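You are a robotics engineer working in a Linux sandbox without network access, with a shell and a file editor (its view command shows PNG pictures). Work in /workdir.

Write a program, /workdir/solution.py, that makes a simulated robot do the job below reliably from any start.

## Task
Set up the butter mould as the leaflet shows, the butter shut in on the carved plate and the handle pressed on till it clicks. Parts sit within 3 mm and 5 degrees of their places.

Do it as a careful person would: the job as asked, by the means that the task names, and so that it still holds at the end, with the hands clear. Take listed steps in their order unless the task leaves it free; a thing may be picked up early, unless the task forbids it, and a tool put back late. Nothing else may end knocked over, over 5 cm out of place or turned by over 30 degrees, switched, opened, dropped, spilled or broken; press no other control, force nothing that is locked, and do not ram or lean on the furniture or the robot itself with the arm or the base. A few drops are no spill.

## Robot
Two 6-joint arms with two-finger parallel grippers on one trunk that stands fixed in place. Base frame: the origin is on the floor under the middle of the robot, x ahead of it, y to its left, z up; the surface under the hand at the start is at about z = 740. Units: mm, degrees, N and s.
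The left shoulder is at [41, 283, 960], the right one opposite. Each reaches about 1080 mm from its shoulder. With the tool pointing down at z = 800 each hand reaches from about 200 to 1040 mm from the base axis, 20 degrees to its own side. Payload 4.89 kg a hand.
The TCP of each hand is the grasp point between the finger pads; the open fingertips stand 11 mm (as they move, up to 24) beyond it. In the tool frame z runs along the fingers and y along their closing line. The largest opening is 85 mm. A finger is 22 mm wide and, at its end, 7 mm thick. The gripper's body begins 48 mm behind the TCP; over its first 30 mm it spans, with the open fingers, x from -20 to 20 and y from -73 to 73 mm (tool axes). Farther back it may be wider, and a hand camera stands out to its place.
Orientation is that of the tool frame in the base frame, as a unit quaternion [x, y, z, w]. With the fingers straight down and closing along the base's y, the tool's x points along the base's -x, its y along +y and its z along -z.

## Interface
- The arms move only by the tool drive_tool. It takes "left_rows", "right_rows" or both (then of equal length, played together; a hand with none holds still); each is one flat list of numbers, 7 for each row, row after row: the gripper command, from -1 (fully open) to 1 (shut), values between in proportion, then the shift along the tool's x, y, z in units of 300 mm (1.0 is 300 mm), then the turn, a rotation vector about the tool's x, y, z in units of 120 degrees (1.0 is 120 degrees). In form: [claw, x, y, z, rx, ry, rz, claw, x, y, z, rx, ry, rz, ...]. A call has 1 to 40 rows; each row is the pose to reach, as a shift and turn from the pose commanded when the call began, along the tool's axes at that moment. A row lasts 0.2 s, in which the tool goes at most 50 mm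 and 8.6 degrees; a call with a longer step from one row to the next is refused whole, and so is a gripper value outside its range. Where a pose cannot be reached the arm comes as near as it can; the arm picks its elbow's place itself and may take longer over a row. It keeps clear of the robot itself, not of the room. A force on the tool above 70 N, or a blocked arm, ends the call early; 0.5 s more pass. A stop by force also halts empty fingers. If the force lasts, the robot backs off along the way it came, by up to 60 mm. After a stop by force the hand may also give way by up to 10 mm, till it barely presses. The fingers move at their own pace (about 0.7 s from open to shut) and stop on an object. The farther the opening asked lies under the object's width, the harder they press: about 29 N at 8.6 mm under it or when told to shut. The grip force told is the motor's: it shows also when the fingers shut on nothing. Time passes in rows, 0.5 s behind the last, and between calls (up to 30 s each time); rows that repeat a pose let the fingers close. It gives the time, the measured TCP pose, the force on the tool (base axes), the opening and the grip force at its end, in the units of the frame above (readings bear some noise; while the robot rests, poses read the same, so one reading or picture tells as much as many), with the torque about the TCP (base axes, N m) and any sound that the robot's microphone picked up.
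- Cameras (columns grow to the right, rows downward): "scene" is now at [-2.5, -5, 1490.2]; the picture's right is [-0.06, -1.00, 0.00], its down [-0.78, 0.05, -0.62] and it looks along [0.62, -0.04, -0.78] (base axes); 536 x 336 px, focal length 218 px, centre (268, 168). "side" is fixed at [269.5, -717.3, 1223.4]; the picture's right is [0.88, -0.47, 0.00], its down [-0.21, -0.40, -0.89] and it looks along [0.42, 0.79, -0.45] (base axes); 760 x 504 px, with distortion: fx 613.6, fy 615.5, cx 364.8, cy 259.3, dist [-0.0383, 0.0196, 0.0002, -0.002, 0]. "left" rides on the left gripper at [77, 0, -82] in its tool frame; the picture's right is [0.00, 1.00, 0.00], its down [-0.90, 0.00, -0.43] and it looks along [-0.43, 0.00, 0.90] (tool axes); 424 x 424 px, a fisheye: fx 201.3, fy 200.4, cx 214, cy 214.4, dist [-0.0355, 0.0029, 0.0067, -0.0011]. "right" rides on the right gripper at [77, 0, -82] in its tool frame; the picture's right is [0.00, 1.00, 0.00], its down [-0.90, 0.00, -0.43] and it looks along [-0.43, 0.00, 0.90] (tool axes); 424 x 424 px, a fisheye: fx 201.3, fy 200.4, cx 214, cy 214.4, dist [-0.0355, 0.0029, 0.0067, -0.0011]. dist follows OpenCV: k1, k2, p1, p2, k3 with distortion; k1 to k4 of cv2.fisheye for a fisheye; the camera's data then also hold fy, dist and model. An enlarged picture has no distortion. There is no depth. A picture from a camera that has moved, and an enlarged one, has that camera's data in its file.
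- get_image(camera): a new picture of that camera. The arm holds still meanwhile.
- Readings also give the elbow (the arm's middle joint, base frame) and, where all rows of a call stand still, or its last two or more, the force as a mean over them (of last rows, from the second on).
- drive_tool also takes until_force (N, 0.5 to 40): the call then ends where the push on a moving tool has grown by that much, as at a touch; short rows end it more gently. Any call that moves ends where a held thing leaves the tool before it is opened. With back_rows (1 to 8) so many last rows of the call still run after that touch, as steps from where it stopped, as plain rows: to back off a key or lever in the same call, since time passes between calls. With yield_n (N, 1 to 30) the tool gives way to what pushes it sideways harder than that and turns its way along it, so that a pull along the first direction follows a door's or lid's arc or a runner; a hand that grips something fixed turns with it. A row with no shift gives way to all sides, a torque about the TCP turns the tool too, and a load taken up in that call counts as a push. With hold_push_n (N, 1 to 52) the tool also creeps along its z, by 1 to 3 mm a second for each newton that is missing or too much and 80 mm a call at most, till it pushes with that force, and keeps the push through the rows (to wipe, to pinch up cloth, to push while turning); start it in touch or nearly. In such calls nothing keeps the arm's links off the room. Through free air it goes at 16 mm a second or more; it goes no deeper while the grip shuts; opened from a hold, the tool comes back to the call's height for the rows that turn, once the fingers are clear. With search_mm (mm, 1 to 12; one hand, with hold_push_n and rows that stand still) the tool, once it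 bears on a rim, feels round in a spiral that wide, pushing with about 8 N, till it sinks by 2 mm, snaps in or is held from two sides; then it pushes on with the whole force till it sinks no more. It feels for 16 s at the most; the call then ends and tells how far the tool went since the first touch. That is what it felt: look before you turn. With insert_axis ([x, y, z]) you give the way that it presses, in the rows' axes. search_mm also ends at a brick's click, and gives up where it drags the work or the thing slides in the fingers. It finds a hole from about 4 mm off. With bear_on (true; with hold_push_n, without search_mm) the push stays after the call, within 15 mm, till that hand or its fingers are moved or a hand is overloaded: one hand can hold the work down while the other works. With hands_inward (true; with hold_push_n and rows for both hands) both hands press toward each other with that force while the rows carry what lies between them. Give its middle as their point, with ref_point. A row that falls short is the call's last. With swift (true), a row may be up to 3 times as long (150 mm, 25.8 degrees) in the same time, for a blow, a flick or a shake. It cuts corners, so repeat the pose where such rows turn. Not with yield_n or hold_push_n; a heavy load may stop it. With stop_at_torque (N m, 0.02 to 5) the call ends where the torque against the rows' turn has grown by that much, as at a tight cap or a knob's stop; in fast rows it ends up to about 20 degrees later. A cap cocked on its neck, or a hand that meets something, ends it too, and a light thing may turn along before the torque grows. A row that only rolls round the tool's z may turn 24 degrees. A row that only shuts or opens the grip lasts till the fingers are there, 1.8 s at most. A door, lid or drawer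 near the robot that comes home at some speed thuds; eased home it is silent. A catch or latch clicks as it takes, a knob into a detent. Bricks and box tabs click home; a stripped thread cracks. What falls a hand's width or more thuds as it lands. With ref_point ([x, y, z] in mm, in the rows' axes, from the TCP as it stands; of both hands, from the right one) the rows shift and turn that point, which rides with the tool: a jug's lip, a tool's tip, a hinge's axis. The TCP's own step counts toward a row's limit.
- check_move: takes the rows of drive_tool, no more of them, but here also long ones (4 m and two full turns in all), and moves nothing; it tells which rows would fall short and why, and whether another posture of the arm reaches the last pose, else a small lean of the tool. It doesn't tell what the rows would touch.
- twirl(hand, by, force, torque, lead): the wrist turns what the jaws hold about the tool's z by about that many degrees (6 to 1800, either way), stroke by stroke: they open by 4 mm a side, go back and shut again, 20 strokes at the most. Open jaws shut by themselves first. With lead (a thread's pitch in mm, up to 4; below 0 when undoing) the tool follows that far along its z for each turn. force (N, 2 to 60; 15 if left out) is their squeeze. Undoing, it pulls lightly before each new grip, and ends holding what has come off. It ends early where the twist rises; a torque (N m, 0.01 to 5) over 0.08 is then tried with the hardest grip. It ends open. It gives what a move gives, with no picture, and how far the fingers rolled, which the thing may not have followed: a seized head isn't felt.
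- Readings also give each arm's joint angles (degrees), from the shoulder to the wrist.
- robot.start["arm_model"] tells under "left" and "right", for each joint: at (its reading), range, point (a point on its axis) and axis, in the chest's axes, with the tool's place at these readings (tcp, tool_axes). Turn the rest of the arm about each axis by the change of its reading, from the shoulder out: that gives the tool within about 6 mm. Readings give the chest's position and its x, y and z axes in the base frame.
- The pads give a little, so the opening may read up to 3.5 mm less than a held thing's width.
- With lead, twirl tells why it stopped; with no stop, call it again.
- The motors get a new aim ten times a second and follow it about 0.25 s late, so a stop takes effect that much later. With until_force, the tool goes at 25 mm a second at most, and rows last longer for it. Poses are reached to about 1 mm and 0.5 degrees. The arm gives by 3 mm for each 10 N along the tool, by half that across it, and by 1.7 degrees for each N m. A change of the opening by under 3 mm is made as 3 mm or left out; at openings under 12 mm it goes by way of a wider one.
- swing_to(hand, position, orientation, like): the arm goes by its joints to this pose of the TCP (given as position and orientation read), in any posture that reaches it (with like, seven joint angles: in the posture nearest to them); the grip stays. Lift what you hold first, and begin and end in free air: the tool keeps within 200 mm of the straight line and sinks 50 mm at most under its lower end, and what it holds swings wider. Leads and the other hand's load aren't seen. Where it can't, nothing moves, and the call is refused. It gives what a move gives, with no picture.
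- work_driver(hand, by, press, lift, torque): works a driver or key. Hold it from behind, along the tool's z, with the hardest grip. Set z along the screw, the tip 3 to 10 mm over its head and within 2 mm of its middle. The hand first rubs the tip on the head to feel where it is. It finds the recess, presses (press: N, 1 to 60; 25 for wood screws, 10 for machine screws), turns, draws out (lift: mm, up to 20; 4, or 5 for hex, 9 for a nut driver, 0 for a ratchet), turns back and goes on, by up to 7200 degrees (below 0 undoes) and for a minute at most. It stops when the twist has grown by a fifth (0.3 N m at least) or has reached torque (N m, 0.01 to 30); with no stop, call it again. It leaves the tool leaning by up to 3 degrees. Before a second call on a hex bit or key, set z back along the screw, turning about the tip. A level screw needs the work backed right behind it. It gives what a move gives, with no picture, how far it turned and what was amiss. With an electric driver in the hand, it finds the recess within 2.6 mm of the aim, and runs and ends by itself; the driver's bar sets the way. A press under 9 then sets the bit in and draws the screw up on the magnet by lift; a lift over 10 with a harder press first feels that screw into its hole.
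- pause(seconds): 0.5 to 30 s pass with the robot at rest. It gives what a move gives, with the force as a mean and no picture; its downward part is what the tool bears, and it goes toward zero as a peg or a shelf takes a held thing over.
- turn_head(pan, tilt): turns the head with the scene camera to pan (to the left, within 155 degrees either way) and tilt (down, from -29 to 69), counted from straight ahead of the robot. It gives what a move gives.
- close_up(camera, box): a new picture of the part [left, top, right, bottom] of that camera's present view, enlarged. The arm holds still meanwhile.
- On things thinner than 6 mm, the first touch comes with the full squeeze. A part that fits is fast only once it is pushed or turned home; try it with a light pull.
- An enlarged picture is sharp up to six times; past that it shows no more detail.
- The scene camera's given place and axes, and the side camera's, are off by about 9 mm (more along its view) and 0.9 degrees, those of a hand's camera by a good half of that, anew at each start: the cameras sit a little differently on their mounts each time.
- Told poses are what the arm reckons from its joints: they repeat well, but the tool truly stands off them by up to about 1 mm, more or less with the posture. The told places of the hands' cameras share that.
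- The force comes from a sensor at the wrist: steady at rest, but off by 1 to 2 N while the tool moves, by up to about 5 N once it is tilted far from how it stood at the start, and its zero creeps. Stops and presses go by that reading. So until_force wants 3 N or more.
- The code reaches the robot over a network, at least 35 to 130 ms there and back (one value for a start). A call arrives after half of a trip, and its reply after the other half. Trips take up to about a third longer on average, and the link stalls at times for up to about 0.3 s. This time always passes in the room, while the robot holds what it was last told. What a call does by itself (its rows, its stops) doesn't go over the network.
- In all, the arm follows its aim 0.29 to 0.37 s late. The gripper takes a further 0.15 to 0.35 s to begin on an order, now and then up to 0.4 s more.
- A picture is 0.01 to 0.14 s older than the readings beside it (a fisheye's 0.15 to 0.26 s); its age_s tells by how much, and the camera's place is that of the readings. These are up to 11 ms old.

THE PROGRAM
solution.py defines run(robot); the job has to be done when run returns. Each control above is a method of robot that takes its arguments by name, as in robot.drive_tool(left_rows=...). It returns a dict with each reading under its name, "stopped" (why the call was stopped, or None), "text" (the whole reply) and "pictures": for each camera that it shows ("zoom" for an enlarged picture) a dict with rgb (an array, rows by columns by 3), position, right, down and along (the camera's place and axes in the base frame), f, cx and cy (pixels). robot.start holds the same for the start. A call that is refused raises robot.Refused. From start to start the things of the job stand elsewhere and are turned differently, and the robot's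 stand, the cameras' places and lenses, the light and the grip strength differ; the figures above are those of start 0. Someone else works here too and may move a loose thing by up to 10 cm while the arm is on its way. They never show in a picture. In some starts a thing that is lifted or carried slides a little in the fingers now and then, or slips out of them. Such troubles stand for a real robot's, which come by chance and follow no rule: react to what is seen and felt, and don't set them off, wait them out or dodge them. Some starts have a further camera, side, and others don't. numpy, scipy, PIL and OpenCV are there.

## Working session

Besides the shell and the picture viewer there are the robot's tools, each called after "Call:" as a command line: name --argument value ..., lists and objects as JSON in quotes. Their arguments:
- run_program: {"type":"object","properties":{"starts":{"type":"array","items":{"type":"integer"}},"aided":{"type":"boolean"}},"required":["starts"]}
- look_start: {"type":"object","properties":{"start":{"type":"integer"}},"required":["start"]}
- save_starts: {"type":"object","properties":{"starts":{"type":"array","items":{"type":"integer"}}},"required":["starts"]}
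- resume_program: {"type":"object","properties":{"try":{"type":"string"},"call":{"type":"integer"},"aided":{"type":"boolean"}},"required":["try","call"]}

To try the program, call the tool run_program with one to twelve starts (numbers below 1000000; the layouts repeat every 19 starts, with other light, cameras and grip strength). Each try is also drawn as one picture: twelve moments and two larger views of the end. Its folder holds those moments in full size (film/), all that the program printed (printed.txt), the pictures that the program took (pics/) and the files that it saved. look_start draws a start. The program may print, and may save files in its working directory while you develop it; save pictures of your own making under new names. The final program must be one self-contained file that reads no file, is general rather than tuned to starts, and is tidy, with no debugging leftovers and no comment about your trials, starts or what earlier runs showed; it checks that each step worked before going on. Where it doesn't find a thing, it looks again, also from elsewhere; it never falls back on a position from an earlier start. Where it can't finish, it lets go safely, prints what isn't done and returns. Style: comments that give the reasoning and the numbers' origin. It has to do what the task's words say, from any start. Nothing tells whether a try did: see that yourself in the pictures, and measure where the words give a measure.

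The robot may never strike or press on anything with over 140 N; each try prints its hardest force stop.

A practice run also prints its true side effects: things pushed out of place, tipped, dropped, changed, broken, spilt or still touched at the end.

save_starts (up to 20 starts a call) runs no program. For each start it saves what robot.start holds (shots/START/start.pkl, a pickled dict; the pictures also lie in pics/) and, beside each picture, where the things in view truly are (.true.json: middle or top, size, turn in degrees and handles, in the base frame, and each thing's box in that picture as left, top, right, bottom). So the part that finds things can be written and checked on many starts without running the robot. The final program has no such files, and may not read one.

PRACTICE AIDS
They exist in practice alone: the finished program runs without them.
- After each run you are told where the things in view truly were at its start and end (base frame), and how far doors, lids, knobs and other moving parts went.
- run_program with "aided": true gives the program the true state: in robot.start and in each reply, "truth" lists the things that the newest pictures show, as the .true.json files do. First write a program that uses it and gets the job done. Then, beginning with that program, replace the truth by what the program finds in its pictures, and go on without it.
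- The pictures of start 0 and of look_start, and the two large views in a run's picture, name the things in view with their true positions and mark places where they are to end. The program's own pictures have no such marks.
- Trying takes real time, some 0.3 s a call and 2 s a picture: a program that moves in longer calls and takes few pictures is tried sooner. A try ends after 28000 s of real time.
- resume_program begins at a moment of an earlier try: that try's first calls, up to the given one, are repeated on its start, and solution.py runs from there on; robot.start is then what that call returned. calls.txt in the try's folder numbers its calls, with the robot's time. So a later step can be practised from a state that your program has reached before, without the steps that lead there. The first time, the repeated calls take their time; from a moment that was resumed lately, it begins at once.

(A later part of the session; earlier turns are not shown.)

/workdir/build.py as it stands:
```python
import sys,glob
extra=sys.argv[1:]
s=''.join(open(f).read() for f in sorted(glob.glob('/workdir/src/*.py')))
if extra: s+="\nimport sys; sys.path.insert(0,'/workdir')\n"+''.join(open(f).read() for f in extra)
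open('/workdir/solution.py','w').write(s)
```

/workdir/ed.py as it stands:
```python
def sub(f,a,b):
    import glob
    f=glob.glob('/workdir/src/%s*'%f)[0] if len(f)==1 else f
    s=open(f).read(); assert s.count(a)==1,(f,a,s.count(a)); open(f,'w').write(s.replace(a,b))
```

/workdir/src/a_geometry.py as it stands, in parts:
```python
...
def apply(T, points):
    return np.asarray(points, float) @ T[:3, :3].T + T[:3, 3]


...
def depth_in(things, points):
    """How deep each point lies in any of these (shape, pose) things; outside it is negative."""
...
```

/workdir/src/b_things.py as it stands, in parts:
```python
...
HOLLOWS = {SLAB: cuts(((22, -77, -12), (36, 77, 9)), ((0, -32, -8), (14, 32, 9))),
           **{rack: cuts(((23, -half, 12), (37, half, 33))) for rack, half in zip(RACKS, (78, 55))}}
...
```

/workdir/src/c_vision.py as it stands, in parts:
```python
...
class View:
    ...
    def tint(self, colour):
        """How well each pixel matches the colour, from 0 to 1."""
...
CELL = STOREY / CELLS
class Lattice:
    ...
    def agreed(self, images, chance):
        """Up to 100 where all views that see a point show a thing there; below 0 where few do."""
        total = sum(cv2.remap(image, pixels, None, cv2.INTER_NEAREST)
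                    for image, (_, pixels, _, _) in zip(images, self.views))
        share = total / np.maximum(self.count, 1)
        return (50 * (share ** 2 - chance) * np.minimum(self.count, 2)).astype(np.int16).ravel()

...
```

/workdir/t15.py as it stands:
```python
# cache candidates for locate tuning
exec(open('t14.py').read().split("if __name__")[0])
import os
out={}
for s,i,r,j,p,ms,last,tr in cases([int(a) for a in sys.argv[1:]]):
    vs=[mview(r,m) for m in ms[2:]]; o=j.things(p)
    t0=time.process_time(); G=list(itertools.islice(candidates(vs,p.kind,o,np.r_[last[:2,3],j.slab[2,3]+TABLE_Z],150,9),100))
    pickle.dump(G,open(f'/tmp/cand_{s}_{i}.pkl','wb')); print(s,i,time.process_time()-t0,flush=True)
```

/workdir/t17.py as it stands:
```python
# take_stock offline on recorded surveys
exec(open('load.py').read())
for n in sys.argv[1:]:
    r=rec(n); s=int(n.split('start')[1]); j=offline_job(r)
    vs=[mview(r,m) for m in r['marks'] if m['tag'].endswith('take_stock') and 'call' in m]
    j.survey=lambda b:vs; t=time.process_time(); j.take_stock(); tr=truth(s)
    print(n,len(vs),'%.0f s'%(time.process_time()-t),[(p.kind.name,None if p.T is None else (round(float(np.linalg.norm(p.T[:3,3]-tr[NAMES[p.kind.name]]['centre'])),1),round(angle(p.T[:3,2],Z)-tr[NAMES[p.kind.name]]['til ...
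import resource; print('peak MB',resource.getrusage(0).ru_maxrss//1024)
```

View /workdir/v/a.png

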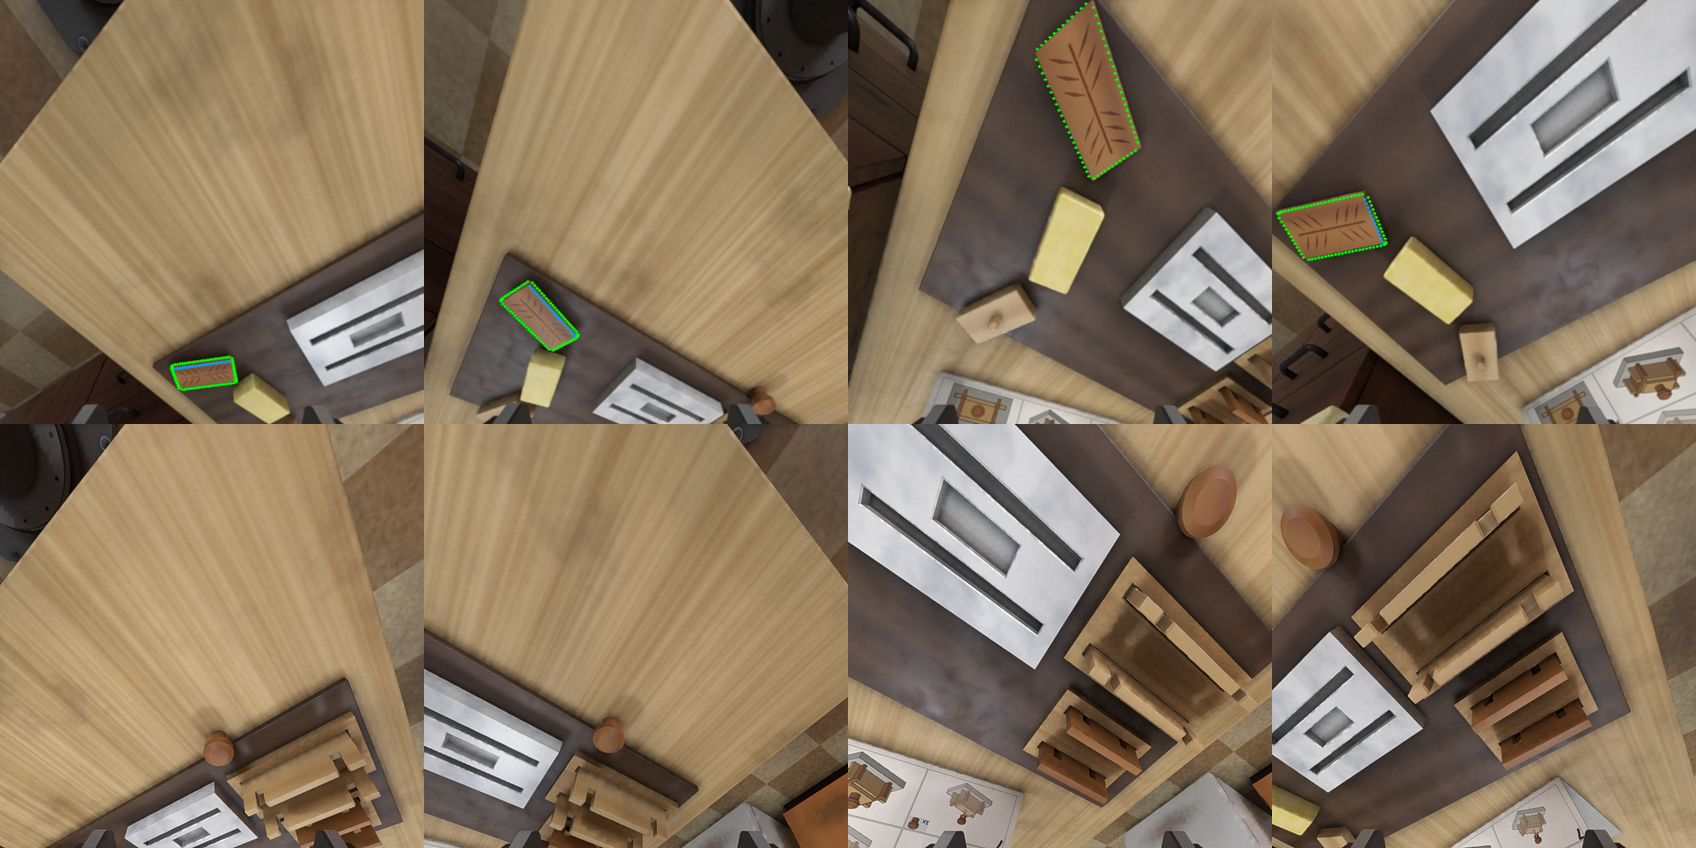

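```bash
cd /workdir && python3 - <<'E'
from ed import sub
sub('c','''    hollows = [(HOLLOWS[other], U) for other, U in others if other in HOLLOWS]
    core, edges = (np.minimum(depth_in(others, apply(T, points)), -depth_in(hollows, apply(T, points)))
                   for points in (shape.core, shape.points))
    return np.mean(core > slack / 2) > 0.08 or edges.max() > slack''','''    return (np.mean(buried(others, apply(T, shape.core)) > slack / 2) > 0.08
            or buried(others, apply(T, shape.points)).max() > slack)''')
sub('c','''class Lattice:''','''def buried(things, points):
    """How deep each point lies in any of these things, and not in a groove or slot of theirs."""
    hollows = [(HOLLOWS[shape], T) for shape, T in things if shape in HOLLOWS]
    return np.minimum(depth_in(things, points), -depth_in(hollows, points))


class Lattice:''')
sub('c','''        for view in views:
            free, scale''','''        self.taken = np.ravel([buried(others, layer + z * CELL * Z) > CELL for z in range(size[2])])
        for view in views:
            free, scale''')
sub('c','''        return self.agreed([view.tint(colour) for view, *_ in self.views], 0.5)''','''        """A part can't be inside another thing, however much the leaflet's drawings look like it."""
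        return np.where(self.taken, np.int16(-300), self.agreed([view.tint(colour) for view, *_ in self.views], 0.5))''')
E
export OMP_NUM_THREADS=1; (python3 t15.py 10 3 > /tmp/a.txt &  python3 t15.py 7 12 15 > /tmp/b.txt; wait); cat /tmp/a.txt | head -6;  python3 t16.py | cut -c1-50 | awk '{printf "%s | ", $0} NR%3==0 {print ""}';(python3 t17.py 025_start1 025_start2 025_start6 026_start3 027_start24 027_start27 > /tmp/a.txt 2>&1 & python3 t17.py 026_start7 026_start10 026_start12 026_start15 027_start33 027_start37 >/tmp/b.txt 2>&1; wait); cat /tmp/a.txt /tmp/b.txt
```

```text
10 3 4.606599435
10 1 8.967772157999999
10 4 3.9913325349999997
10 2 10.995929581999999
10 0 3.990120926999996
10 6 3.700273269
3 3 short end rank 0 0 ok + 1 s [939.9 -64.7 780.0 | 3 1 long side rank 0 0 ok ++ 9 s [737.8 148.9 785. | 3 4 short end rank 0 0 ok + 2 s [919.2 165.3 792.0 | 
3 2 long side rank 0 0 ok + 2 s [792.6 48.0 782.2  | 3 0 carved plate rank 0 0 ok + 2 s [760.6 -298.5 7 | 3 6 presser rank 0 0 ok + 1 s [938.2 -270.8 771.2  | 
7 3 short end rank 11 10 ok + 2 s [719.6 149.7 780 | 7 1 long side rank 3 3 ok +x 2 s [654.5 149.9 785. | 7 4 short end rank 0 0 ok ++ 2 s [800.8 -27.1 780. | 
7 2 long side rank 0 0 ok +x 2 s [601.1 67.8 808.1 | 7 0 carved plate rank 0 0 ok + 2 s [690.7 -37.2 78 | 7 6 presser rank 0 0 ok + 3 s [580.8 -254.5 771.4  | 
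10 3 short end rank 0 0 ok + 1 s [625.5 119.9 806. | 10 1 long side rank 0 0 ok +x 8 s [688.3 131.4 764 | 10 4 short end rank 0 0 ok ++ 8 s [611.0 90.8 783. | 
10 2 long side rank 25 22 ok + 1 s [544.9 248.3 78 | 10 0 carved plate rank 1 1 ok + 2 s [564.7 -74.8 7 | 10 6 presser rank 0 0 ok + 1 s [429.8 -45.6 759.0  | 
12 3 short end rank 0 0 ok + 2 s [778.9 249.5 781. | 12 1 long side rank 1 1 ok + 2 s [705.2 248.2 785. | 12 4 short end rank 0 0 ok ++ 3 s [737.9 210.4 768 | 
12 2 long side rank 0 0 ok + 1 s [647.7 171.7 804. | 12 0 carved plate rank 2 2 ok + 4 s [639.7 -130.4  | 12 6 presser rank 0 0 ok + 2 s [835.6 -151.9 771.2 | 
15 3 short end rank 0 0 ok + 1 s [622.7 11.4 806.1 | 15 1 long side rank 0 0 ok + 2 s [699.2 -12.3 775. | 15 4 short end rank 0 1 ok ++ 2 s [677.9 97.0 792. | 
15 2 long side rank 3 3 ok +x 7 s [535.7 149.4 788 | 15 0 carved plate rank 2 2 ok + 1 s [467.2 -209.1  | 15 6 presser rank 0 0 ok + 1 s [574.1 -174.7 771.3 | 
025_start1 8 25 s [('carved plate', (1.7, -1)), ('butter', (1.0, 0)), ('presser', (0.6, 1)), ('handle', (0.9, 3))]
025_start2 8 27 s [('carved plate', (0.7, 1)), ('butter', (1.2, 1)), ('presser', (0.6, 1)), ('handle', (0.6, 4))]
025_start6 8 18 s [('carved plate', (0.7, 0)), ('butter', (0.7, 1)), ('presser', (1.3, 0)), ('handle', (0.6, 1))]
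026_start3 8 23 s [('carved plate', (0.8, 0)), ('butter', (2.0, 4)), ('presser', (1.3, 1)), ('handle', (1.1, 1))]
027_start24 8 20 s [('carved plate', (0.9, 2)), ('butter', (0.8, 0)), ('presser', (1.4, 1)), ('handle', (0.4, 1))]
027_start27 8 32 s [('carved plate', (0.7, 1)), ('butter', (0.7, 1)), ('presser', (1.1, 2)), ('handle', (2.7, -1))]
peak MB 321
026_start7 8 19 s [('carved plate', (0.1, 1)), ('butter', (0.5, 2)), ('presser', (0.5, 1)), ('handle', (1.1, 1))]
026_start10 8 20 s [('carved plate', (0.7, 1)), ('butter', (0.8, 0)), ('presser', (0.9, 1)), ('handle', (0.3, 0))]
026_start12 8 24 s [('carved plate', (1.8, 1)), ('butter', (2.3, 2)), ('presser', (2.0, 0)), ('handle', (0.7, 3))]
026_start15 8 18 s [('carved plate', (0.4, 0)), ('butter', (0.4, 1)), ('presser', (0.8, 0)), ('handle', (0.9, 1))]
027_start33 8 32 s [('carved plate', (2.8, 6)), ('butter', (0.9, 1)), ('presser', (1.2, 1)), ('handle', (3.7, 0))]
027_start37 8 23 s [('carved plate', (0.8, 1)), ('butter', (1.6, 2)), ('presser', (0.9, 1)), ('handle', (0.6, -1))]
peak MB 325
```

```bash
cd /workdir && rm -rf runs/028_* && rm -rf src_v4 && cp -r src src_v4
python3 build.py devrun.py && python3 -c "import solution"
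```

```text
(no output)
```

Call:
run_program --starts '[24,33,22,23,28,32]'

```text
start 24: the program ran to its end; ended at 615 s after 326 calls; force stops 0; side effects: none; picture: runs/029_start24/film.png
truly, at the start (base frame, mm): carved plate middle [658.0, -115.0, 761.0], turned 96.0 degrees; long mould side middle [695.0, 300.0, 786.0], turned -90.0 degrees; short mould end middle [820.0, 300.0, 780.0], turned -90.0 degrees; long mould side middle [755.0, 300.0, 786.0], turned -90.0 degrees; short mould end middle [880.0, 300.0, 780.0], turned -90.0 degrees; cold butter pat middle [948.0, -132.0, 764.0], turned 89.0 degrees; mould presser middle [854.0, -35.0, 771.0], turned -106.0 degrees; presser handle middle [855.0, 131.0, 773.0], turned -27.0 degrees; grooved marble slab middle [735.0, 100.0, 765.0], turned -90.0 degrees; butter board middle [785.0, 100.0, 752.0], turned -90.0 degrees
truly, at the end (base frame, mm): carved plate middle [735.0, 100.0, 779.0], turned 90.0 degrees; long mould side middle [706.0, 100.0, 800.0], turned -90.0 degrees; short mould end middle [735.0, 49.0, 806.0], turned 0.0 degrees; long mould side middle [765.0, 100.0, 800.0], turned -90.0 degrees; short mould end middle [735.0, 151.0, 806.0], turned -180.0 degrees; cold butter pat middle [736.0, 100.0, 805.0], turned -91.0 degrees; mould presser middle [735.0, 100.0, 841.0], turned -90.0 degrees; presser handle middle [735.0, 100.0, 865.0], turned -31.0 degrees
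truly, parts that move: linen top drawer slides from 0 (shut) to 230 (open) mm: 0 at the start, 0 to 0 on the way, 0 at the end; linen second drawer slides from 0 (shut) to 230 (open) mm: -0 at the start, -0 to -0 on the way, -0 at the end
Looking again, as the butter is no longer where it was.
Looking again, as the fingers met something on their way to the butter.
The mould is set up and the handle has clicked.

start 33: the program ran to its end; ended at 512 s after 285 calls; force stops 0; side effects: none; picture: runs/029_start33/film.png
truly, at the start (base frame, mm): carved plate middle [559.0, -248.0, 751.0], turned -117.0 degrees; long mould side middle [645.0, 200.0, 786.0], turned -90.0 degrees; short mould end middle [770.0, 200.0, 780.0], turned -90.0 degrees; long mould side middle [705.0, 200.0, 786.0], turned -90.0 degrees; short mould end middle [830.0, 200.0, 780.0], turned -90.0 degrees; cold butter pat middle [713.0, -164.0, 769.0], turned 60.0 degrees; mould presser middle [802.0, 2.0, 771.0], turned 78.0 degrees; presser handle middle [957.0, -132.0, 761.0], turned 144.0 degrees; grooved marble slab middle [685.0, 0.0, 765.0], turned -90.0 degrees; butter board middle [735.0, 0.0, 752.0], turned -90.0 degrees
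truly, at the end (base frame, mm): carved plate middle [686.0, 0.0, 779.0], turned -90.0 degrees; long mould side middle [656.0, 0.0, 800.0], turned -90.0 degrees; short mould end middle [685.0, -51.0, 806.0], turned -180.0 degrees; long mould side middle [714.0, 0.0, 800.0], turned -90.0 degrees; short mould end middle [685.0, 51.0, 806.0], turned 180.0 degrees; cold butter pat middle [685.0, 0.0, 805.0], turned 89.0 degrees; mould presser middle [686.0, 1.0, 841.0], turned 90.0 degrees; presser handle middle [686.0, 1.0, 865.0], turned -169.0 degrees
The mould is set up and the handle has clicked.

start 22: the program ran to its end; ended at 454 s after 270 calls; force stops 0; side effects: none; picture: runs/029_start22/film.png
truly, at the start (base frame, mm): carved plate middle [761.0, -299.0, 761.0], turned -34.0 degrees; long mould side middle [745.0, 150.0, 786.0], turned -90.0 degrees; short mould end middle [870.0, 150.0, 780.0], turned -90.0 degrees; long mould side middle [805.0, 150.0, 786.0], turned -90.0 degrees; short mould end middle [930.0, 150.0, 780.0], turned -90.0 degrees; cold butter pat middle [638.0, -160.0, 757.0], turned 104.0 degrees; mould presser middle [947.0, -268.0, 771.0], turned 120.0 degrees; presser handle middle [963.0, -173.0, 773.0], turned 47.0 degrees; grooved marble slab middle [785.0, -50.0, 765.0], turned -90.0 degrees
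truly, at the end (base frame, mm): carved plate middle [785.0, -50.0, 779.0], turned -90.0 degrees; long mould side middle [756.0, -51.0, 800.0], turned -90.0 degrees; short mould end middle [785.0, -102.0, 806.0], turned 0.0 degrees; long mould side middle [814.0, -50.0, 800.0], turned -90.0 degrees; short mould end middle [785.0, 1.0, 806.0], turned -180.0 degrees; cold butter pat middle [786.0, -50.0, 805.0], turned 88.0 degrees; mould presser middle [786.0, -50.0, 841.0], turned 89.0 degrees; presser handle middle [786.0, -50.0, 865.0], turned 38.0 degrees
truly, parts that move: linen top drawer slides from 0 (shut) to 230 (open) mm: 0 at the start, 0 to 0 on the way, 0 at the end; linen second drawer slides from 0 (shut) to 230 (open) mm: -0 at the start, -0 to -0 on the way, -0 at the end
The mould is set up and the handle has clicked.

start 23: the program ran to its end; ended at 729 s after 371 calls; force stops 0; side effects: none; picture: runs/029_start23/film.png
truly, at the start (base frame, mm): carved plate middle [754.0, -50.0, 761.0], turned 12.0 degrees; long mould side middle [695.0, 300.0, 786.0], turned -90.0 degrees; short mould end middle [820.0, 300.0, 780.0], turned -90.0 degrees; long mould side middle [755.0, 300.0, 786.0], turned -90.0 degrees; short mould end middle [880.0, 300.0, 780.0], turned -90.0 degrees; cold butter pat middle [608.0, -107.0, 764.0], turned -74.0 degrees; mould presser middle [857.0, 22.0, 771.0], turned -90.0 degrees; presser handle middle [949.0, 205.0, 761.0], turned -137.0 degrees; grooved marble slab middle [735.0, 100.0, 765.0], turned -90.0 degrees; butter board middle [785.0, 100.0, 752.0], turned -90.0 degrees; pointed tree half middle [640.0, -168.0, 579.0], turned -90.0 degrees; forked tree half middle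 [640.0, -65.0, 572.0], turned -90.0 degrees
truly, at the end (base frame, mm): carved plate middle [736.0, 100.0, 779.0], turned 90.0 degrees; long mould side middle [706.0, 100.0, 800.0], turned -90.0 degrees; short mould end middle [736.0, 49.0, 806.0], turned 0.0 degrees; long mould side middle [765.0, 100.0, 800.0], turned -90.0 degrees; short mould end middle [736.0, 151.0, 806.0], turned 0.0 degrees; cold butter pat middle [737.0, 102.0, 805.0], turned -90.0 degrees; mould presser middle [735.0, 99.0, 841.0], turned -90.0 degrees; presser handle middle [735.0, 99.0, 865.0], turned -135.0 degrees
Looking again, as the carved plate did not go into its seat.
solution.py:312: RuntimeWarning: invalid value encountered in arccos
  return np.degrees(np.arccos(min(cosine, 1)))
Looking again, as the butter is no longer where it was.
Looking again, as there is no way to take the butter.
Looking again, as there is no way to take the butter.
Looking again, as there is no way to take the butter.
The mould is set up and the handle has clicked.

start 28: the program ran to its end; ended at 468 s after 267 calls; force stops 0; side effects: none; picture: runs/029_start28/film.png
truly, at the start (base frame, mm): carved plate middle [511.0, -63.0, 755.0], turned 45.0 degrees; long mould side middle [595.0, 250.0, 786.0], turned -90.0 degrees; short mould end middle [720.0, 250.0, 780.0], turned -90.0 degrees; long mould side middle [655.0, 250.0, 786.0], turned -90.0 degrees; short mould end middle [780.0, 250.0, 780.0], turned -90.0 degrees; cold butter pat middle [568.0, -169.0, 769.0], turned -173.0 degrees; mould presser middle [764.0, -218.0, 771.0], turned 68.0 degrees; presser handle middle [611.0, -89.0, 773.0], turned -31.0 degrees; butter board middle [685.0, 50.0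, 752.0], turned -90.0 degrees; grooved marble slab middle [635.0, 50.0, 765.0], turned -90.0 degrees
truly, at the end (base frame, mm): carved plate middle [635.0, 50.0, 779.0], turned 90.0 degrees; long mould side middle [606.0, 50.0, 800.0], turned -90.0 degrees; short mould end middle [635.0, -1.0, 806.0], turned 0.0 degrees; long mould side middle [664.0, 50.0, 800.0], turned -90.0 degrees; short mould end middle [635.0, 101.0, 806.0], turned 180.0 degrees; cold butter pat middle [634.0, 49.0, 805.0], turned -90.0 degrees; mould presser middle [635.0, 50.0, 841.0], turned 90.0 degrees; presser handle middle [635.0, 50.0, 865.0], turned -32.0 degrees
truly, parts that move: linen top drawer slides from 0 (shut) to 230 (open) mm: 0 at the start, 0 to 0 on the way, 0 at the end
The mould is set up and the handle has clicked.

start 32: the program ran to its end; ended at 491 s after 278 calls; force stops 0; side effects: none; picture: runs/029_start32/film.png
truly, at the start (base frame, mm): carved plate middle [916.0, -208.0, 761.0], turned 125.0 degrees; long mould side middle [745.0, 200.0, 786.0], turned -90.0 degrees; short mould end middle [870.0, 200.0, 780.0], turned -90.0 degrees; long mould side middle [805.0, 200.0, 786.0], turned -90.0 degrees; short mould end middle [930.0, 200.0, 780.0], turned -90.0 degrees; cold butter pat middle [788.0, -168.0, 769.0], turned -152.0 degrees; mould presser middle [921.0, 22.0, 771.0], turned -109.0 degrees; presser handle middle [548.0, -165.0, 758.0], turned -104.0 degrees
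truly, at the end (base frame, mm): carved plate middle [785.0, 0.0, 779.0], turned 90.0 degrees; long mould side middle [756.0, 0.0, 800.0], turned -90.0 degrees; short mould end middle [785.0, -51.0, 806.0], turned 180.0 degrees; long mould side middle [815.0, 0.0, 800.0], turned -90.0 degrees; short mould end middle [785.0, 51.0, 806.0], turned 180.0 degrees; cold butter pat middle [786.0, 0.0, 805.0], turned -89.0 degrees; mould presser middle [787.0, -1.0, 841.0], turned -90.0 degrees; presser handle middle [787.0, -1.0, 865.0], turned -146.0 degrees
truly, parts that move: linen top drawer slides from 0 (shut) to 230 (open) mm: 0 at the start, 0 to 0 on the way, 0 at the end
The mould is set up and the handle has clicked.
```

```bash
cd /workdir; awk '($1>=36 && $1<=82) || /^   \[(4|5|6|7).\]/' runs/029_start23/log.txt | grep -v sight_slab | cut -c1-190; echo; grep -n -A60 "inspect butter" runs/029_start23/log.txt | grep -v sight_slab | cut -d- -f2- | cut -c1-220 | head -40
```

```text
 39    95 inspect carved plate True [751.8 -49.2 761.9 -0.2 0.5 12.0] {'sup': 0.81, 'col': 0.99, 'rgb': '0.33 0.39 -0.42 -0.32 -0.70 -0.41'} cpu 0
 40    95 plan left seat=True up=[0. 0. 1.] roll=0 w=46 open=70 lean=1 yaw=12 held=[0.0 0.0 23.6 180.0 0.0 180.0] cpu 2
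 46   108 sight_load held [-0.3 0.3 24.1 180.0 -0.1 179.9] [752.9 -48.4 792.3 0.2 0.7 12.3] {'sup': 1.0} F -0.3 sq 26.7 cpu 0
 46   108 pick_up gap 46.4 26.7 N cpu 0
 48   112 sight_load held [-0.4 0.4 24.1 -179.8 -0.6 179.8] seat[0.3 0.1 29.6 0.6 0.4 0.1] {'sup': 1.0} F 0.0 sq 26.5 cpu 0
 51   114 sight_load held [-0.5 0.2 20.0 -179.5 5.5 179.8] seat[-0.1 -0.2 18.1 0.3 -5.8 0.1] {'sup': 1.0} F -0.5 sq 26.3 cpu 0
 55   119 sight_load held [-0.2 0.3 23.7 -179.4 -0.3 179.6] seat[-0.9 -0.0 3.9 0.1 5.9 -0.2] {'sup': 1.0} F 1.1 sq 26.7 cpu 0
 58   121 sight_load held [-0.4 0.3 20.1 -179.2 5.9 179.7] seat[0.3 0.0 17.8 0.3 -5.9 -0.2] {'sup': 1.0} F -1.1 sq 26.8 cpu 0
 62   126 sight_load held [-0.4 0.4 23.6 -179.2 0.2 179.6] seat[-0.6 -0.0 3.8 0.2 5.7 0.2] {'sup': 1.0} F 0.4 sq 26.6 cpu 0
 65   128 sight_load held [-0.3 0.4 23.6 -179.1 0.2 179.5] seat[-0.1 0.6 14.3 0.1 0.5 0.3] {'sup': 1.0} F -0.3 sq 27.0 cpu 0
 69   132 sight_load held [-0.5 0.4 23.1 -179.1 3.0 179.4] seat[0.2 -0.8 4.2 0.3 -2.8 -0.1] {'sup': 0.96} F -0.2 sq 26.7 cpu 0
 72   134 sight_load held [-0.6 0.4 23.2 -179.0 2.8 179.4] seat[0.2 -0.0 14.6 0.3 -0.1 -0.1] {'sup': 1.0} F -0.2 sq 26.7 cpu 0
 76   138 sight_load held [-0.2 0.4 22.6 -178.9 -1.0 179.4] seat[-1.4 0.3 5.8 0.2 4.2 -0.1] {'sup': 1.0} F -0.7 sq 26.9 cpu 0
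 79   141 sight_load held [-0.5 0.4 19.3 -178.7 4.6 179.5] seat[0.3 -0.4 17.6 0.2 -5.2 -0.1] {'sup': 1.0} F -0.8 sq 26.7 cpu 0

106.7 763.5 -23.2 1.0 105.0] {'sup': 0.99, 'col': 0.99, 'rgb': '0.06 0.08 -0.48 -0.38 0.08 0.18'} cpu 0
242   446 plan right seat=True up=[0. 0. 1.] roll=0 w=45 open=69 lean=23 yaw=-75 held=[0.0 0.0 21.7 180.0 0.0 0.0] cpu 1
244   452 pick_up TROUBLE the butter is no longer where it was {'sup': 0.17, 'col': 0.36, 'rgb': '0.13 0.21 -0.38 -0.22 -1.18 -0.18'}
246   455 recover  cpu 0
250   462 search butter cpu 7
0.50 -0.31 -0.42 0.11'} cpu 8
256   482 search butter[585.6 -32.8 756.5 1.1 0.2 -79.6] cpu 3
32.4 757.2 0.5 0.2 -79.7] {'sup': 1.0, 'col': 0.97, 'rgb': '0.07 0.09 -0.49 -0.38 0.06 0.17'} cpu 0
264   500 plan right seat=True up=[0. 0. 1.] roll=0 w=45 open=69 lean=0 yaw=-80 held=[-0.0 0.0 21.7 180.0 0.0 180.0] cpu 0
272   515 sight_load held [-0.1 0.1 22.7 179.9 0.8 -180.0] [585.5 -32.9 786.3 0.1 -0.4 -79.8] {'sup': 1.0} F -1.3 sq 3.2 cpu 0
272   515 pick_up gap 43.7 3.2 N cpu 0
274   520 sight_load held [-0.0 0.0 22.7 179.9 0.8 -179.9] seat[0.5 -0.4 66.9 -0.3 -0.2 179.8] {'sup': 1.0} F -0.8 sq 3.1 cpu 0
277   522 sight_load held [-0.1 0.0 22.8 179.9 0.9 -179.9] seat[0.0 0.3 52.5 0.1 0.3 -179.8] {'sup': 1.0} F -0.8 sq 2.6 cpu 0
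281   526 sight_load held [-0.0 0.0 22.8 179.9 1.0 -179.9] seat[-0.2 -0.1 29.3 0.2 0.1 179.7] {'sup': 0.98} F -0.9 sq 2.9 cpu 0
284   530 insert  cpu 1
289   541 search butter[744.5 101.6 812.8 151.4 -3.5 91.6] cpu 5
10.4 6.1 151.4 -3.5 1.3] {'sup': 0.66} cpu 5
289   541 plan TROUBLE there is no way to take the butter {'sup': 0.66}
291   558 recover  cpu 0
295   565 search butter[740.2 98.5 816.6 161.5 0.9 89.0] cpu 5
1.5 -6.2 9.6 161.5 0.9 -1.3] {'sup': 0.76} cpu 5
295   565 plan TROUBLE there is no way to take the butter {'sup': 0.76}
297   583 recover  cpu 0
301   590 search butter[736.3 100.9 805.9 0.4 -8.2 90.4] cpu 5
2.6 -1.1 0.4 -8.2 0.0] {'sup': 0.69} cpu 5
301   590 plan TROUBLE there is no way to take the butter {'sup': 0.69}
303   609 recover  cpu 0
2.2 -0.7 0.2 -4.8 0.2] {'sup': 0.67} cpu 0
311   624 search presser[856.0 22.8 770.9 -0.3 0.3 90.2] cpu 7
311   624 inspect presser True [856.0 22.8 770.9 -0.3 0.3 90.2] {'sup': 0.73, 'col': 0.99, 'rgb': '0.16 0.21 -0.34 -0.28 -0.39 -0.15'} cpu 7
312   624 plan left seat=True up=[0. 0. 1.] roll=0 w=46 open=70 lean=0 yaw=-90 held=[9.0 0.0 11.6 180.0 0.0 0.0] cpu 2
318   646 sight_load held [9.1 0.4 11.9 -179.6 -0.1 -0.3] [857.1 23.0 801.5 -0.3 0.3 90.4] {'sup': 0.99} F -1.5 sq 26.7 cpu 0
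318   646 pick_up gap 46.4 26.7 N cpu 0
320   649 sight_load held [9.0 0.4 11.9 -179.4 -0.0 -0.4] seat[-0.5 0.1 34.5 0.1 -0.3 0.1] {'sup': 0.9} F -0.8 sq 26.8 cpu 0
323   652 sight_load held [9.3 0.4 11.3 -179.5 0.5 -0.4] seat[0.1 0.1 18.7 0.1 -0.9 0.1] {'sup': 0.92} F -0.7 sq 26.4 cpu 0
327   656 sight_load held [8.6 0.4 12.4 -179.4 -0.2 -0.5] seat[-0.5 -0.3 3.7 -0.1 0.6 0.2] {'sup': 0.96} F -0.7 sq 26.4 cpu 0
330   659 insert  cpu 1
334   666 inspect presser True seat[-0.4 0.1 -1.6 0.2 0.6 0.6] {'sup': 0.76} cpu 0
338   674 inspect handle True [947.8 205.4 761.1 0.0 0.9 131.7] {'sup': 0.99, 'col': 0.95, 'rgb': '0.33 0.44 -0.49 -0.25 -0.94 -0.59'} cpu 0
339   674 plan left seat=True up=[0. 0. 1.] roll=0 w=38 open=62 lean=7 yaw=-3 held=[0.0 0.0 16.5 180.0 6.0 0.0] cpu 3
```

```bash
cd /workdir && grep -A45 -m1 "inspect butter" runs/029_start24/log.txt | grep -v sight_slab | cut -c1-220; grep -h "inspect butter True seat\|inspect presser True seat" runs/02[79]*/{log,printed}.txt 2>/dev/null| cut -c1-100
```

```text
181   322 inspect butter True [948.4 -132.0 764.1 27.2 0.7 89.0] {'sup': 0.96, 'col': 0.99, 'rgb': '0.05 0.09 -0.51 -0.38 -0.06 0.16'} cpu 0
182   322 plan right seat=False up=[0. 0. 1.] roll=-32 w=45 open=85 lean=26 yaw=-106 held=[-27.0 -0.0 9.8 -144.2 -25.1 -17.0] cpu 20
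184   349 pick_up TROUBLE the butter is no longer where it was {'sup': 0.18, 'col': 0.08, 'rgb': '0.18 0.24 -0.52 -0.25 -1.17 -0.52'}
186   352 recover  cpu 0
190   359 search butter[971.9 -162.6 791.3 76.2 1.9 93.9] cpu 5
190   359 inspect butter False None {'sup': 0.56, 'col': 0.9, 'rgb': '0.06 0.14 -0.53 -0.36 -0.26 0.08'} cpu 5
198   384 search butter[996.3 -174.9 756.2 -180.0 -0.9 -85.4] cpu 3
204   399 inspect butter True [996.3 -174.7 756.3 -177.6 -0.7 -85.9] {'sup': 0.93, 'col': 0.99, 'rgb': '0.05 0.08 -0.51 -0.38 -0.28 0.03'} cpu 0
205   399 plan right seat=False up=[ 0.  0. -1.] roll=-16 w=45 open=77 lean=18 yaw=-86 held=[0.0 -0.0 23.5 -16.0 0.0 180.0] cpu 6
209   415 pick_up TROUBLE the fingers met something on their way to the butter {'sup': 1.0, 'col': 0.98, 'rgb': '0.07 0.09 -0.55 -0.45 -0.16 0.04'}
211   417 recover  cpu 0
215   425 inspect butter True [996.0 -175.5 756.3 -179.3 0.2 -85.2] {'sup': 1.0, 'col': 0.97, 'rgb': '0.05 0.08 -0.54 -0.42 -0.22 -0.05'} cpu 0
216   425 plan right seat=False up=[ 0.  0. -1.] roll=-16 w=45 open=79 lean=18 yaw=-84 held=[-9.0 -0.0 21.5 -16.1 -5.8 -178.3] cpu 6
226   449 sight_load held [-8.8 0.7 21.5 -16.6 -6.9 -178.5] [996.6 -174.6 786.4 179.9 1.3 -84.8] {'sup': 0.74} F -1.3 sq 8.8 cpu 0
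226   449 pick_up gap 45.9 8.8 N cpu 0
228   458 sight_load held [-8.7 0.8 21.3 -16.4 -7.4 -178.5] [534.5 -130.3 781.2 -180.0 0.5 0.3] {'sup': 0.8} F -0.6 sq 8.5 cpu 0
231   464 set_down  cpu 1
235   470 inspect butter True [535.9 -132.1 756.9 -180.0 -0.1 0.7] {'sup': 1.0, 'col': 0.96, 'rgb': '0.06 0.08 -0.51 -0.40 0.04 0.17'} cpu 0
236   470 plan right seat=True up=[-0. -0. -1.] roll=0 w=45 open=69 lean=0 yaw=1 held=[-0.0 -0.0 23.7 0.0 0.0 -180.0] cpu 1
243   481 sight_load held [0.3 0.1 24.1 -0.1 0.7 -179.9] [535.7 -132.4 786.1 -180.0 -0.7 0.6] {'sup': 1.0} F -1.7 sq 2.3 cpu 0
243   481 pick_up gap 43.7 2.3 N cpu 0
245   487 sight_load held [0.4 0.1 23.8 -0.1 0.3 -179.9] seat[-0.1 0.1 67.7 180.0 0.7 -0.4] {'sup': 1.0} F -1.6 sq 2.4 cpu 0
248   489 sight_load held [0.4 0.1 23.9 -0.0 0.3 -179.9] seat[0.1 -0.2 51.8 -179.9 0.2 0.2] {'sup': 1.0} F -1.6 sq 2.6 cpu 0
252   493 sight_load held [0.5 0.1 24.0 0.0 0.8 -179.8] seat[-0.0 -0.3 28.8 -179.9 -0.3 0.2] {'sup': 1.0} F -1.6 sq 2.5 cpu 0
255   496 insert  cpu 1
260   507 inspect butter True seat[0.0 -1.2 -1.0 -177.8 -1.7 -0.1] {'sup': 0.99} cpu 0
264   514 inspect presser True [853.8 -34.7 771.5 -0.1 0.3 74.2] {'sup': 0.99, 'col': 0.81, 'rgb': '0.14 0.19 -0.36 -0.28 -0.11 0.07'} cpu 0
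266   521 plan right seat=True up=[0. 0. 1.] roll=0 w=46 open=70 lean=0 yaw=74 held=[0.0 0.0 13.6 180.0 0.0 180.0] cpu 2
272   533 sight_load held [-0.8 0.1 14.5 -179.9 0.5 -179.9] [853.3 -34.8 799.9 -0.1 -0.0 73.9] {'sup': 1.0} F -0.6 sq 22.6 cpu 0
272   533 pick_up gap 46.5 22.6 N cpu 0
274   536 sight_load held [-0.8 0.1 14.4 -179.8 0.3 180.0] seat[0.5 -0.4 34.0 0.3 0.4 -0.3] {'sup': 0.9} F -1.1 sq 22.5 cpu 0
277   538 sight_load held [-0.7 0.2 14.3 -179.7 0.4 -179.9] seat[-0.3 -0.0 18.2 -0.2 0.2 -0.1] {'sup': 0.95} F -0.9 sq 22.8 cpu 0
281   542 sight_load held [-0.9 0.2 14.6 -179.8 0.5 -180.0] seat[0.8 0.2 1.5 -0.2 0.1 -0.0] {'sup': 0.97} F -0.5 sq 22.6 cpu 0
284   546 insert  cpu 1
289   556 inspect presser True seat[0.7 0.0 -0.9 -0.5 0.2 -0.2] {'sup': 0.97} cpu 0
293   564 inspect handle True [855.0 131.3 773.9 0.0 0.3 123.7] {'sup': 0.96, 'col': 0.98, 'rgb': '0.36 0.48 -0.55 -0.35 -1.08 -0.71'} cpu 0
294   564 plan left seat=True up=[0. 0. 1.] roll=0 w=38 open=62 lean=6 yaw=4 held=[0.0 0.0 16.5 180.0 -6.0 0.0] cpu 1
300   575 sight_load held [0.3 0.3 16.3 179.9 -7.1 0.0] [854.7 131.7 803.9 -0.0 1.1 -176.4] {'sup': 0.98} F 0.4 sq 22.9 cpu 0
206   358 inspect butter True seat[0.7 -1.3 -0.4 0.4 2.9 -1.3] {'sup': 0.99} cpu 0
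233   398 inspect presser True seat[0.2 0.2 -1.0 -0.5 -0.1 -0.7] {'sup': 1.0} cpu 0
289   541 inspect butter True seat[1.3 -10.4 6.1 151.4 -3.5 1.3] {'sup': 0.66} cpu 5
295   565 inspect butter True seat[-1.5 -6.2 9.6 161.5 0.9 -1.3] {'sup': 0.76} cpu 5
301   590 inspect butter True seat[0.9 -2.6 -1.1 0.4 -8.2 0.0] {'sup': 0.69} cpu 5
307   616 inspect butter True seat[1.2 -2.2 -0.7 0.2 -4.8 0.2] {'sup': 0.67} cpu 0
334   666 inspect presser True seat[-0.4 0.1 -1.6 0.2 0.6 0.6] {'sup': 0.76} cpu 0
260   507 inspect butter True seat[0.0 -1.2 -1.0 -177.8 -1.7 -0.1] {'sup': 0.99} cpu 0
289   556 inspect presser True seat[0.7 0.0 -0.9 -0.5 0.2 -0.2] {'sup': 0.97} cpu 0
203   361 inspect butter True seat[-1.1 -1.8 -0.8 -1.4 -0.7 179.7] {'sup': 1.0} cpu 0
230   407 inspect presser True seat[0.3 0.5 -0.8 -0.2 0.0 -0.2] {'sup': 1.0} cpu 0
205   367 inspect butter True seat[-0.3 -1.7 -0.5 0.7 -0.0 0.4] {'sup': 1.0} cpu 0
234   421 inspect presser True seat[-1.2 -0.7 -1.1 0.2 0.2 -179.9] {'sup': 1.0} cpu 0
205   371 inspect butter True seat[0.3 -1.9 -1.1 0.2 0.8 -0.9] {'sup': 1.0} cpu 0
232   414 inspect presser True seat[0.0 -0.4 -1.0 0.3 0.2 -179.3] {'sup': 1.0} cpu 0
206   380 inspect butter True seat[-2.2 -1.5 -0.4 1.5 0.3 0.1] {'sup': 1.0} cpu 0
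233   423 inspect presser True seat[-0.0 0.0 -0.9 0.0 0.0 179.9] {'sup': 0.99} cpu 0
206   395 inspect butter True seat[-1.3 -1.3 -0.6 0.3 -0.9 0.3] {'sup': 0.99} cpu 0
233   440 inspect presser True seat[0.3 -0.3 -1.4 0.0 -0.3 0.1] {'sup': 1.0} cpu 0
226   434 inspect butter True seat[0.2 -1.7 -1.1 -179.2 -0.1 0.0] {'sup': 0.99} cpu 0
253   476 inspect presser True seat[-0.2 -0.2 -1.0 -0.1 -0.1 0.2] {'sup': 1.0} cpu 1
227   425 inspect butter True seat[-0.3 -0.0 0.2 0.3 -0.4 0.2] {'sup': 1.0} cpu 0
256   476 inspect presser True seat[0.1 -0.2 -0.8 -0.2 -0.0 0.5] {'sup': 0.99} cpu 0
297   663 inspect butter True seat[-1.5 -0.8 -0.1 0.5 0.3 -1.3] {'sup': 1.0} cpu 0
324   706 inspect presser True seat[0.3 -0.4 -0.8 0.1 -0.1 -179.8] {'sup': 1.0} cpu 1
```

```bash
cd /workdir && ls && wc -l src/*.py
```

```text
__pycache__
build.py
cal_left_cam.pkl
cal_left_tool.pkl
cal_right_cam.pkl
cal_right_tool.pkl
calls.py
chk.py
dev.py
devrun.py
draw.py
ed.py
exp1.py
exp2.py
exp3.py
exp4.py
exp5.py
exp6.py
harness.py
load.py
pics
runs
shots
solution.py
src
src_v1
src_v2
src_v3
src_v4
start0
t1.py
t10.py
t11.py
t12.py
t13.py
t14.py
t15.py
t16.py
t17.py
t18.py
t19.py
t2.py
t20.py
t3.py
t4.py
t5.py
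t6.py
t7.py
t8.py
t9.py
v
vis0.py
  237 src/a_geometry.py
  118 src/b_things.py
  421 src/c_vision.py
  184 src/d_hand.py
  208 src/e_plan.py
  262 src/f_job.py
  251 src/g_work.py
 1681 total
```

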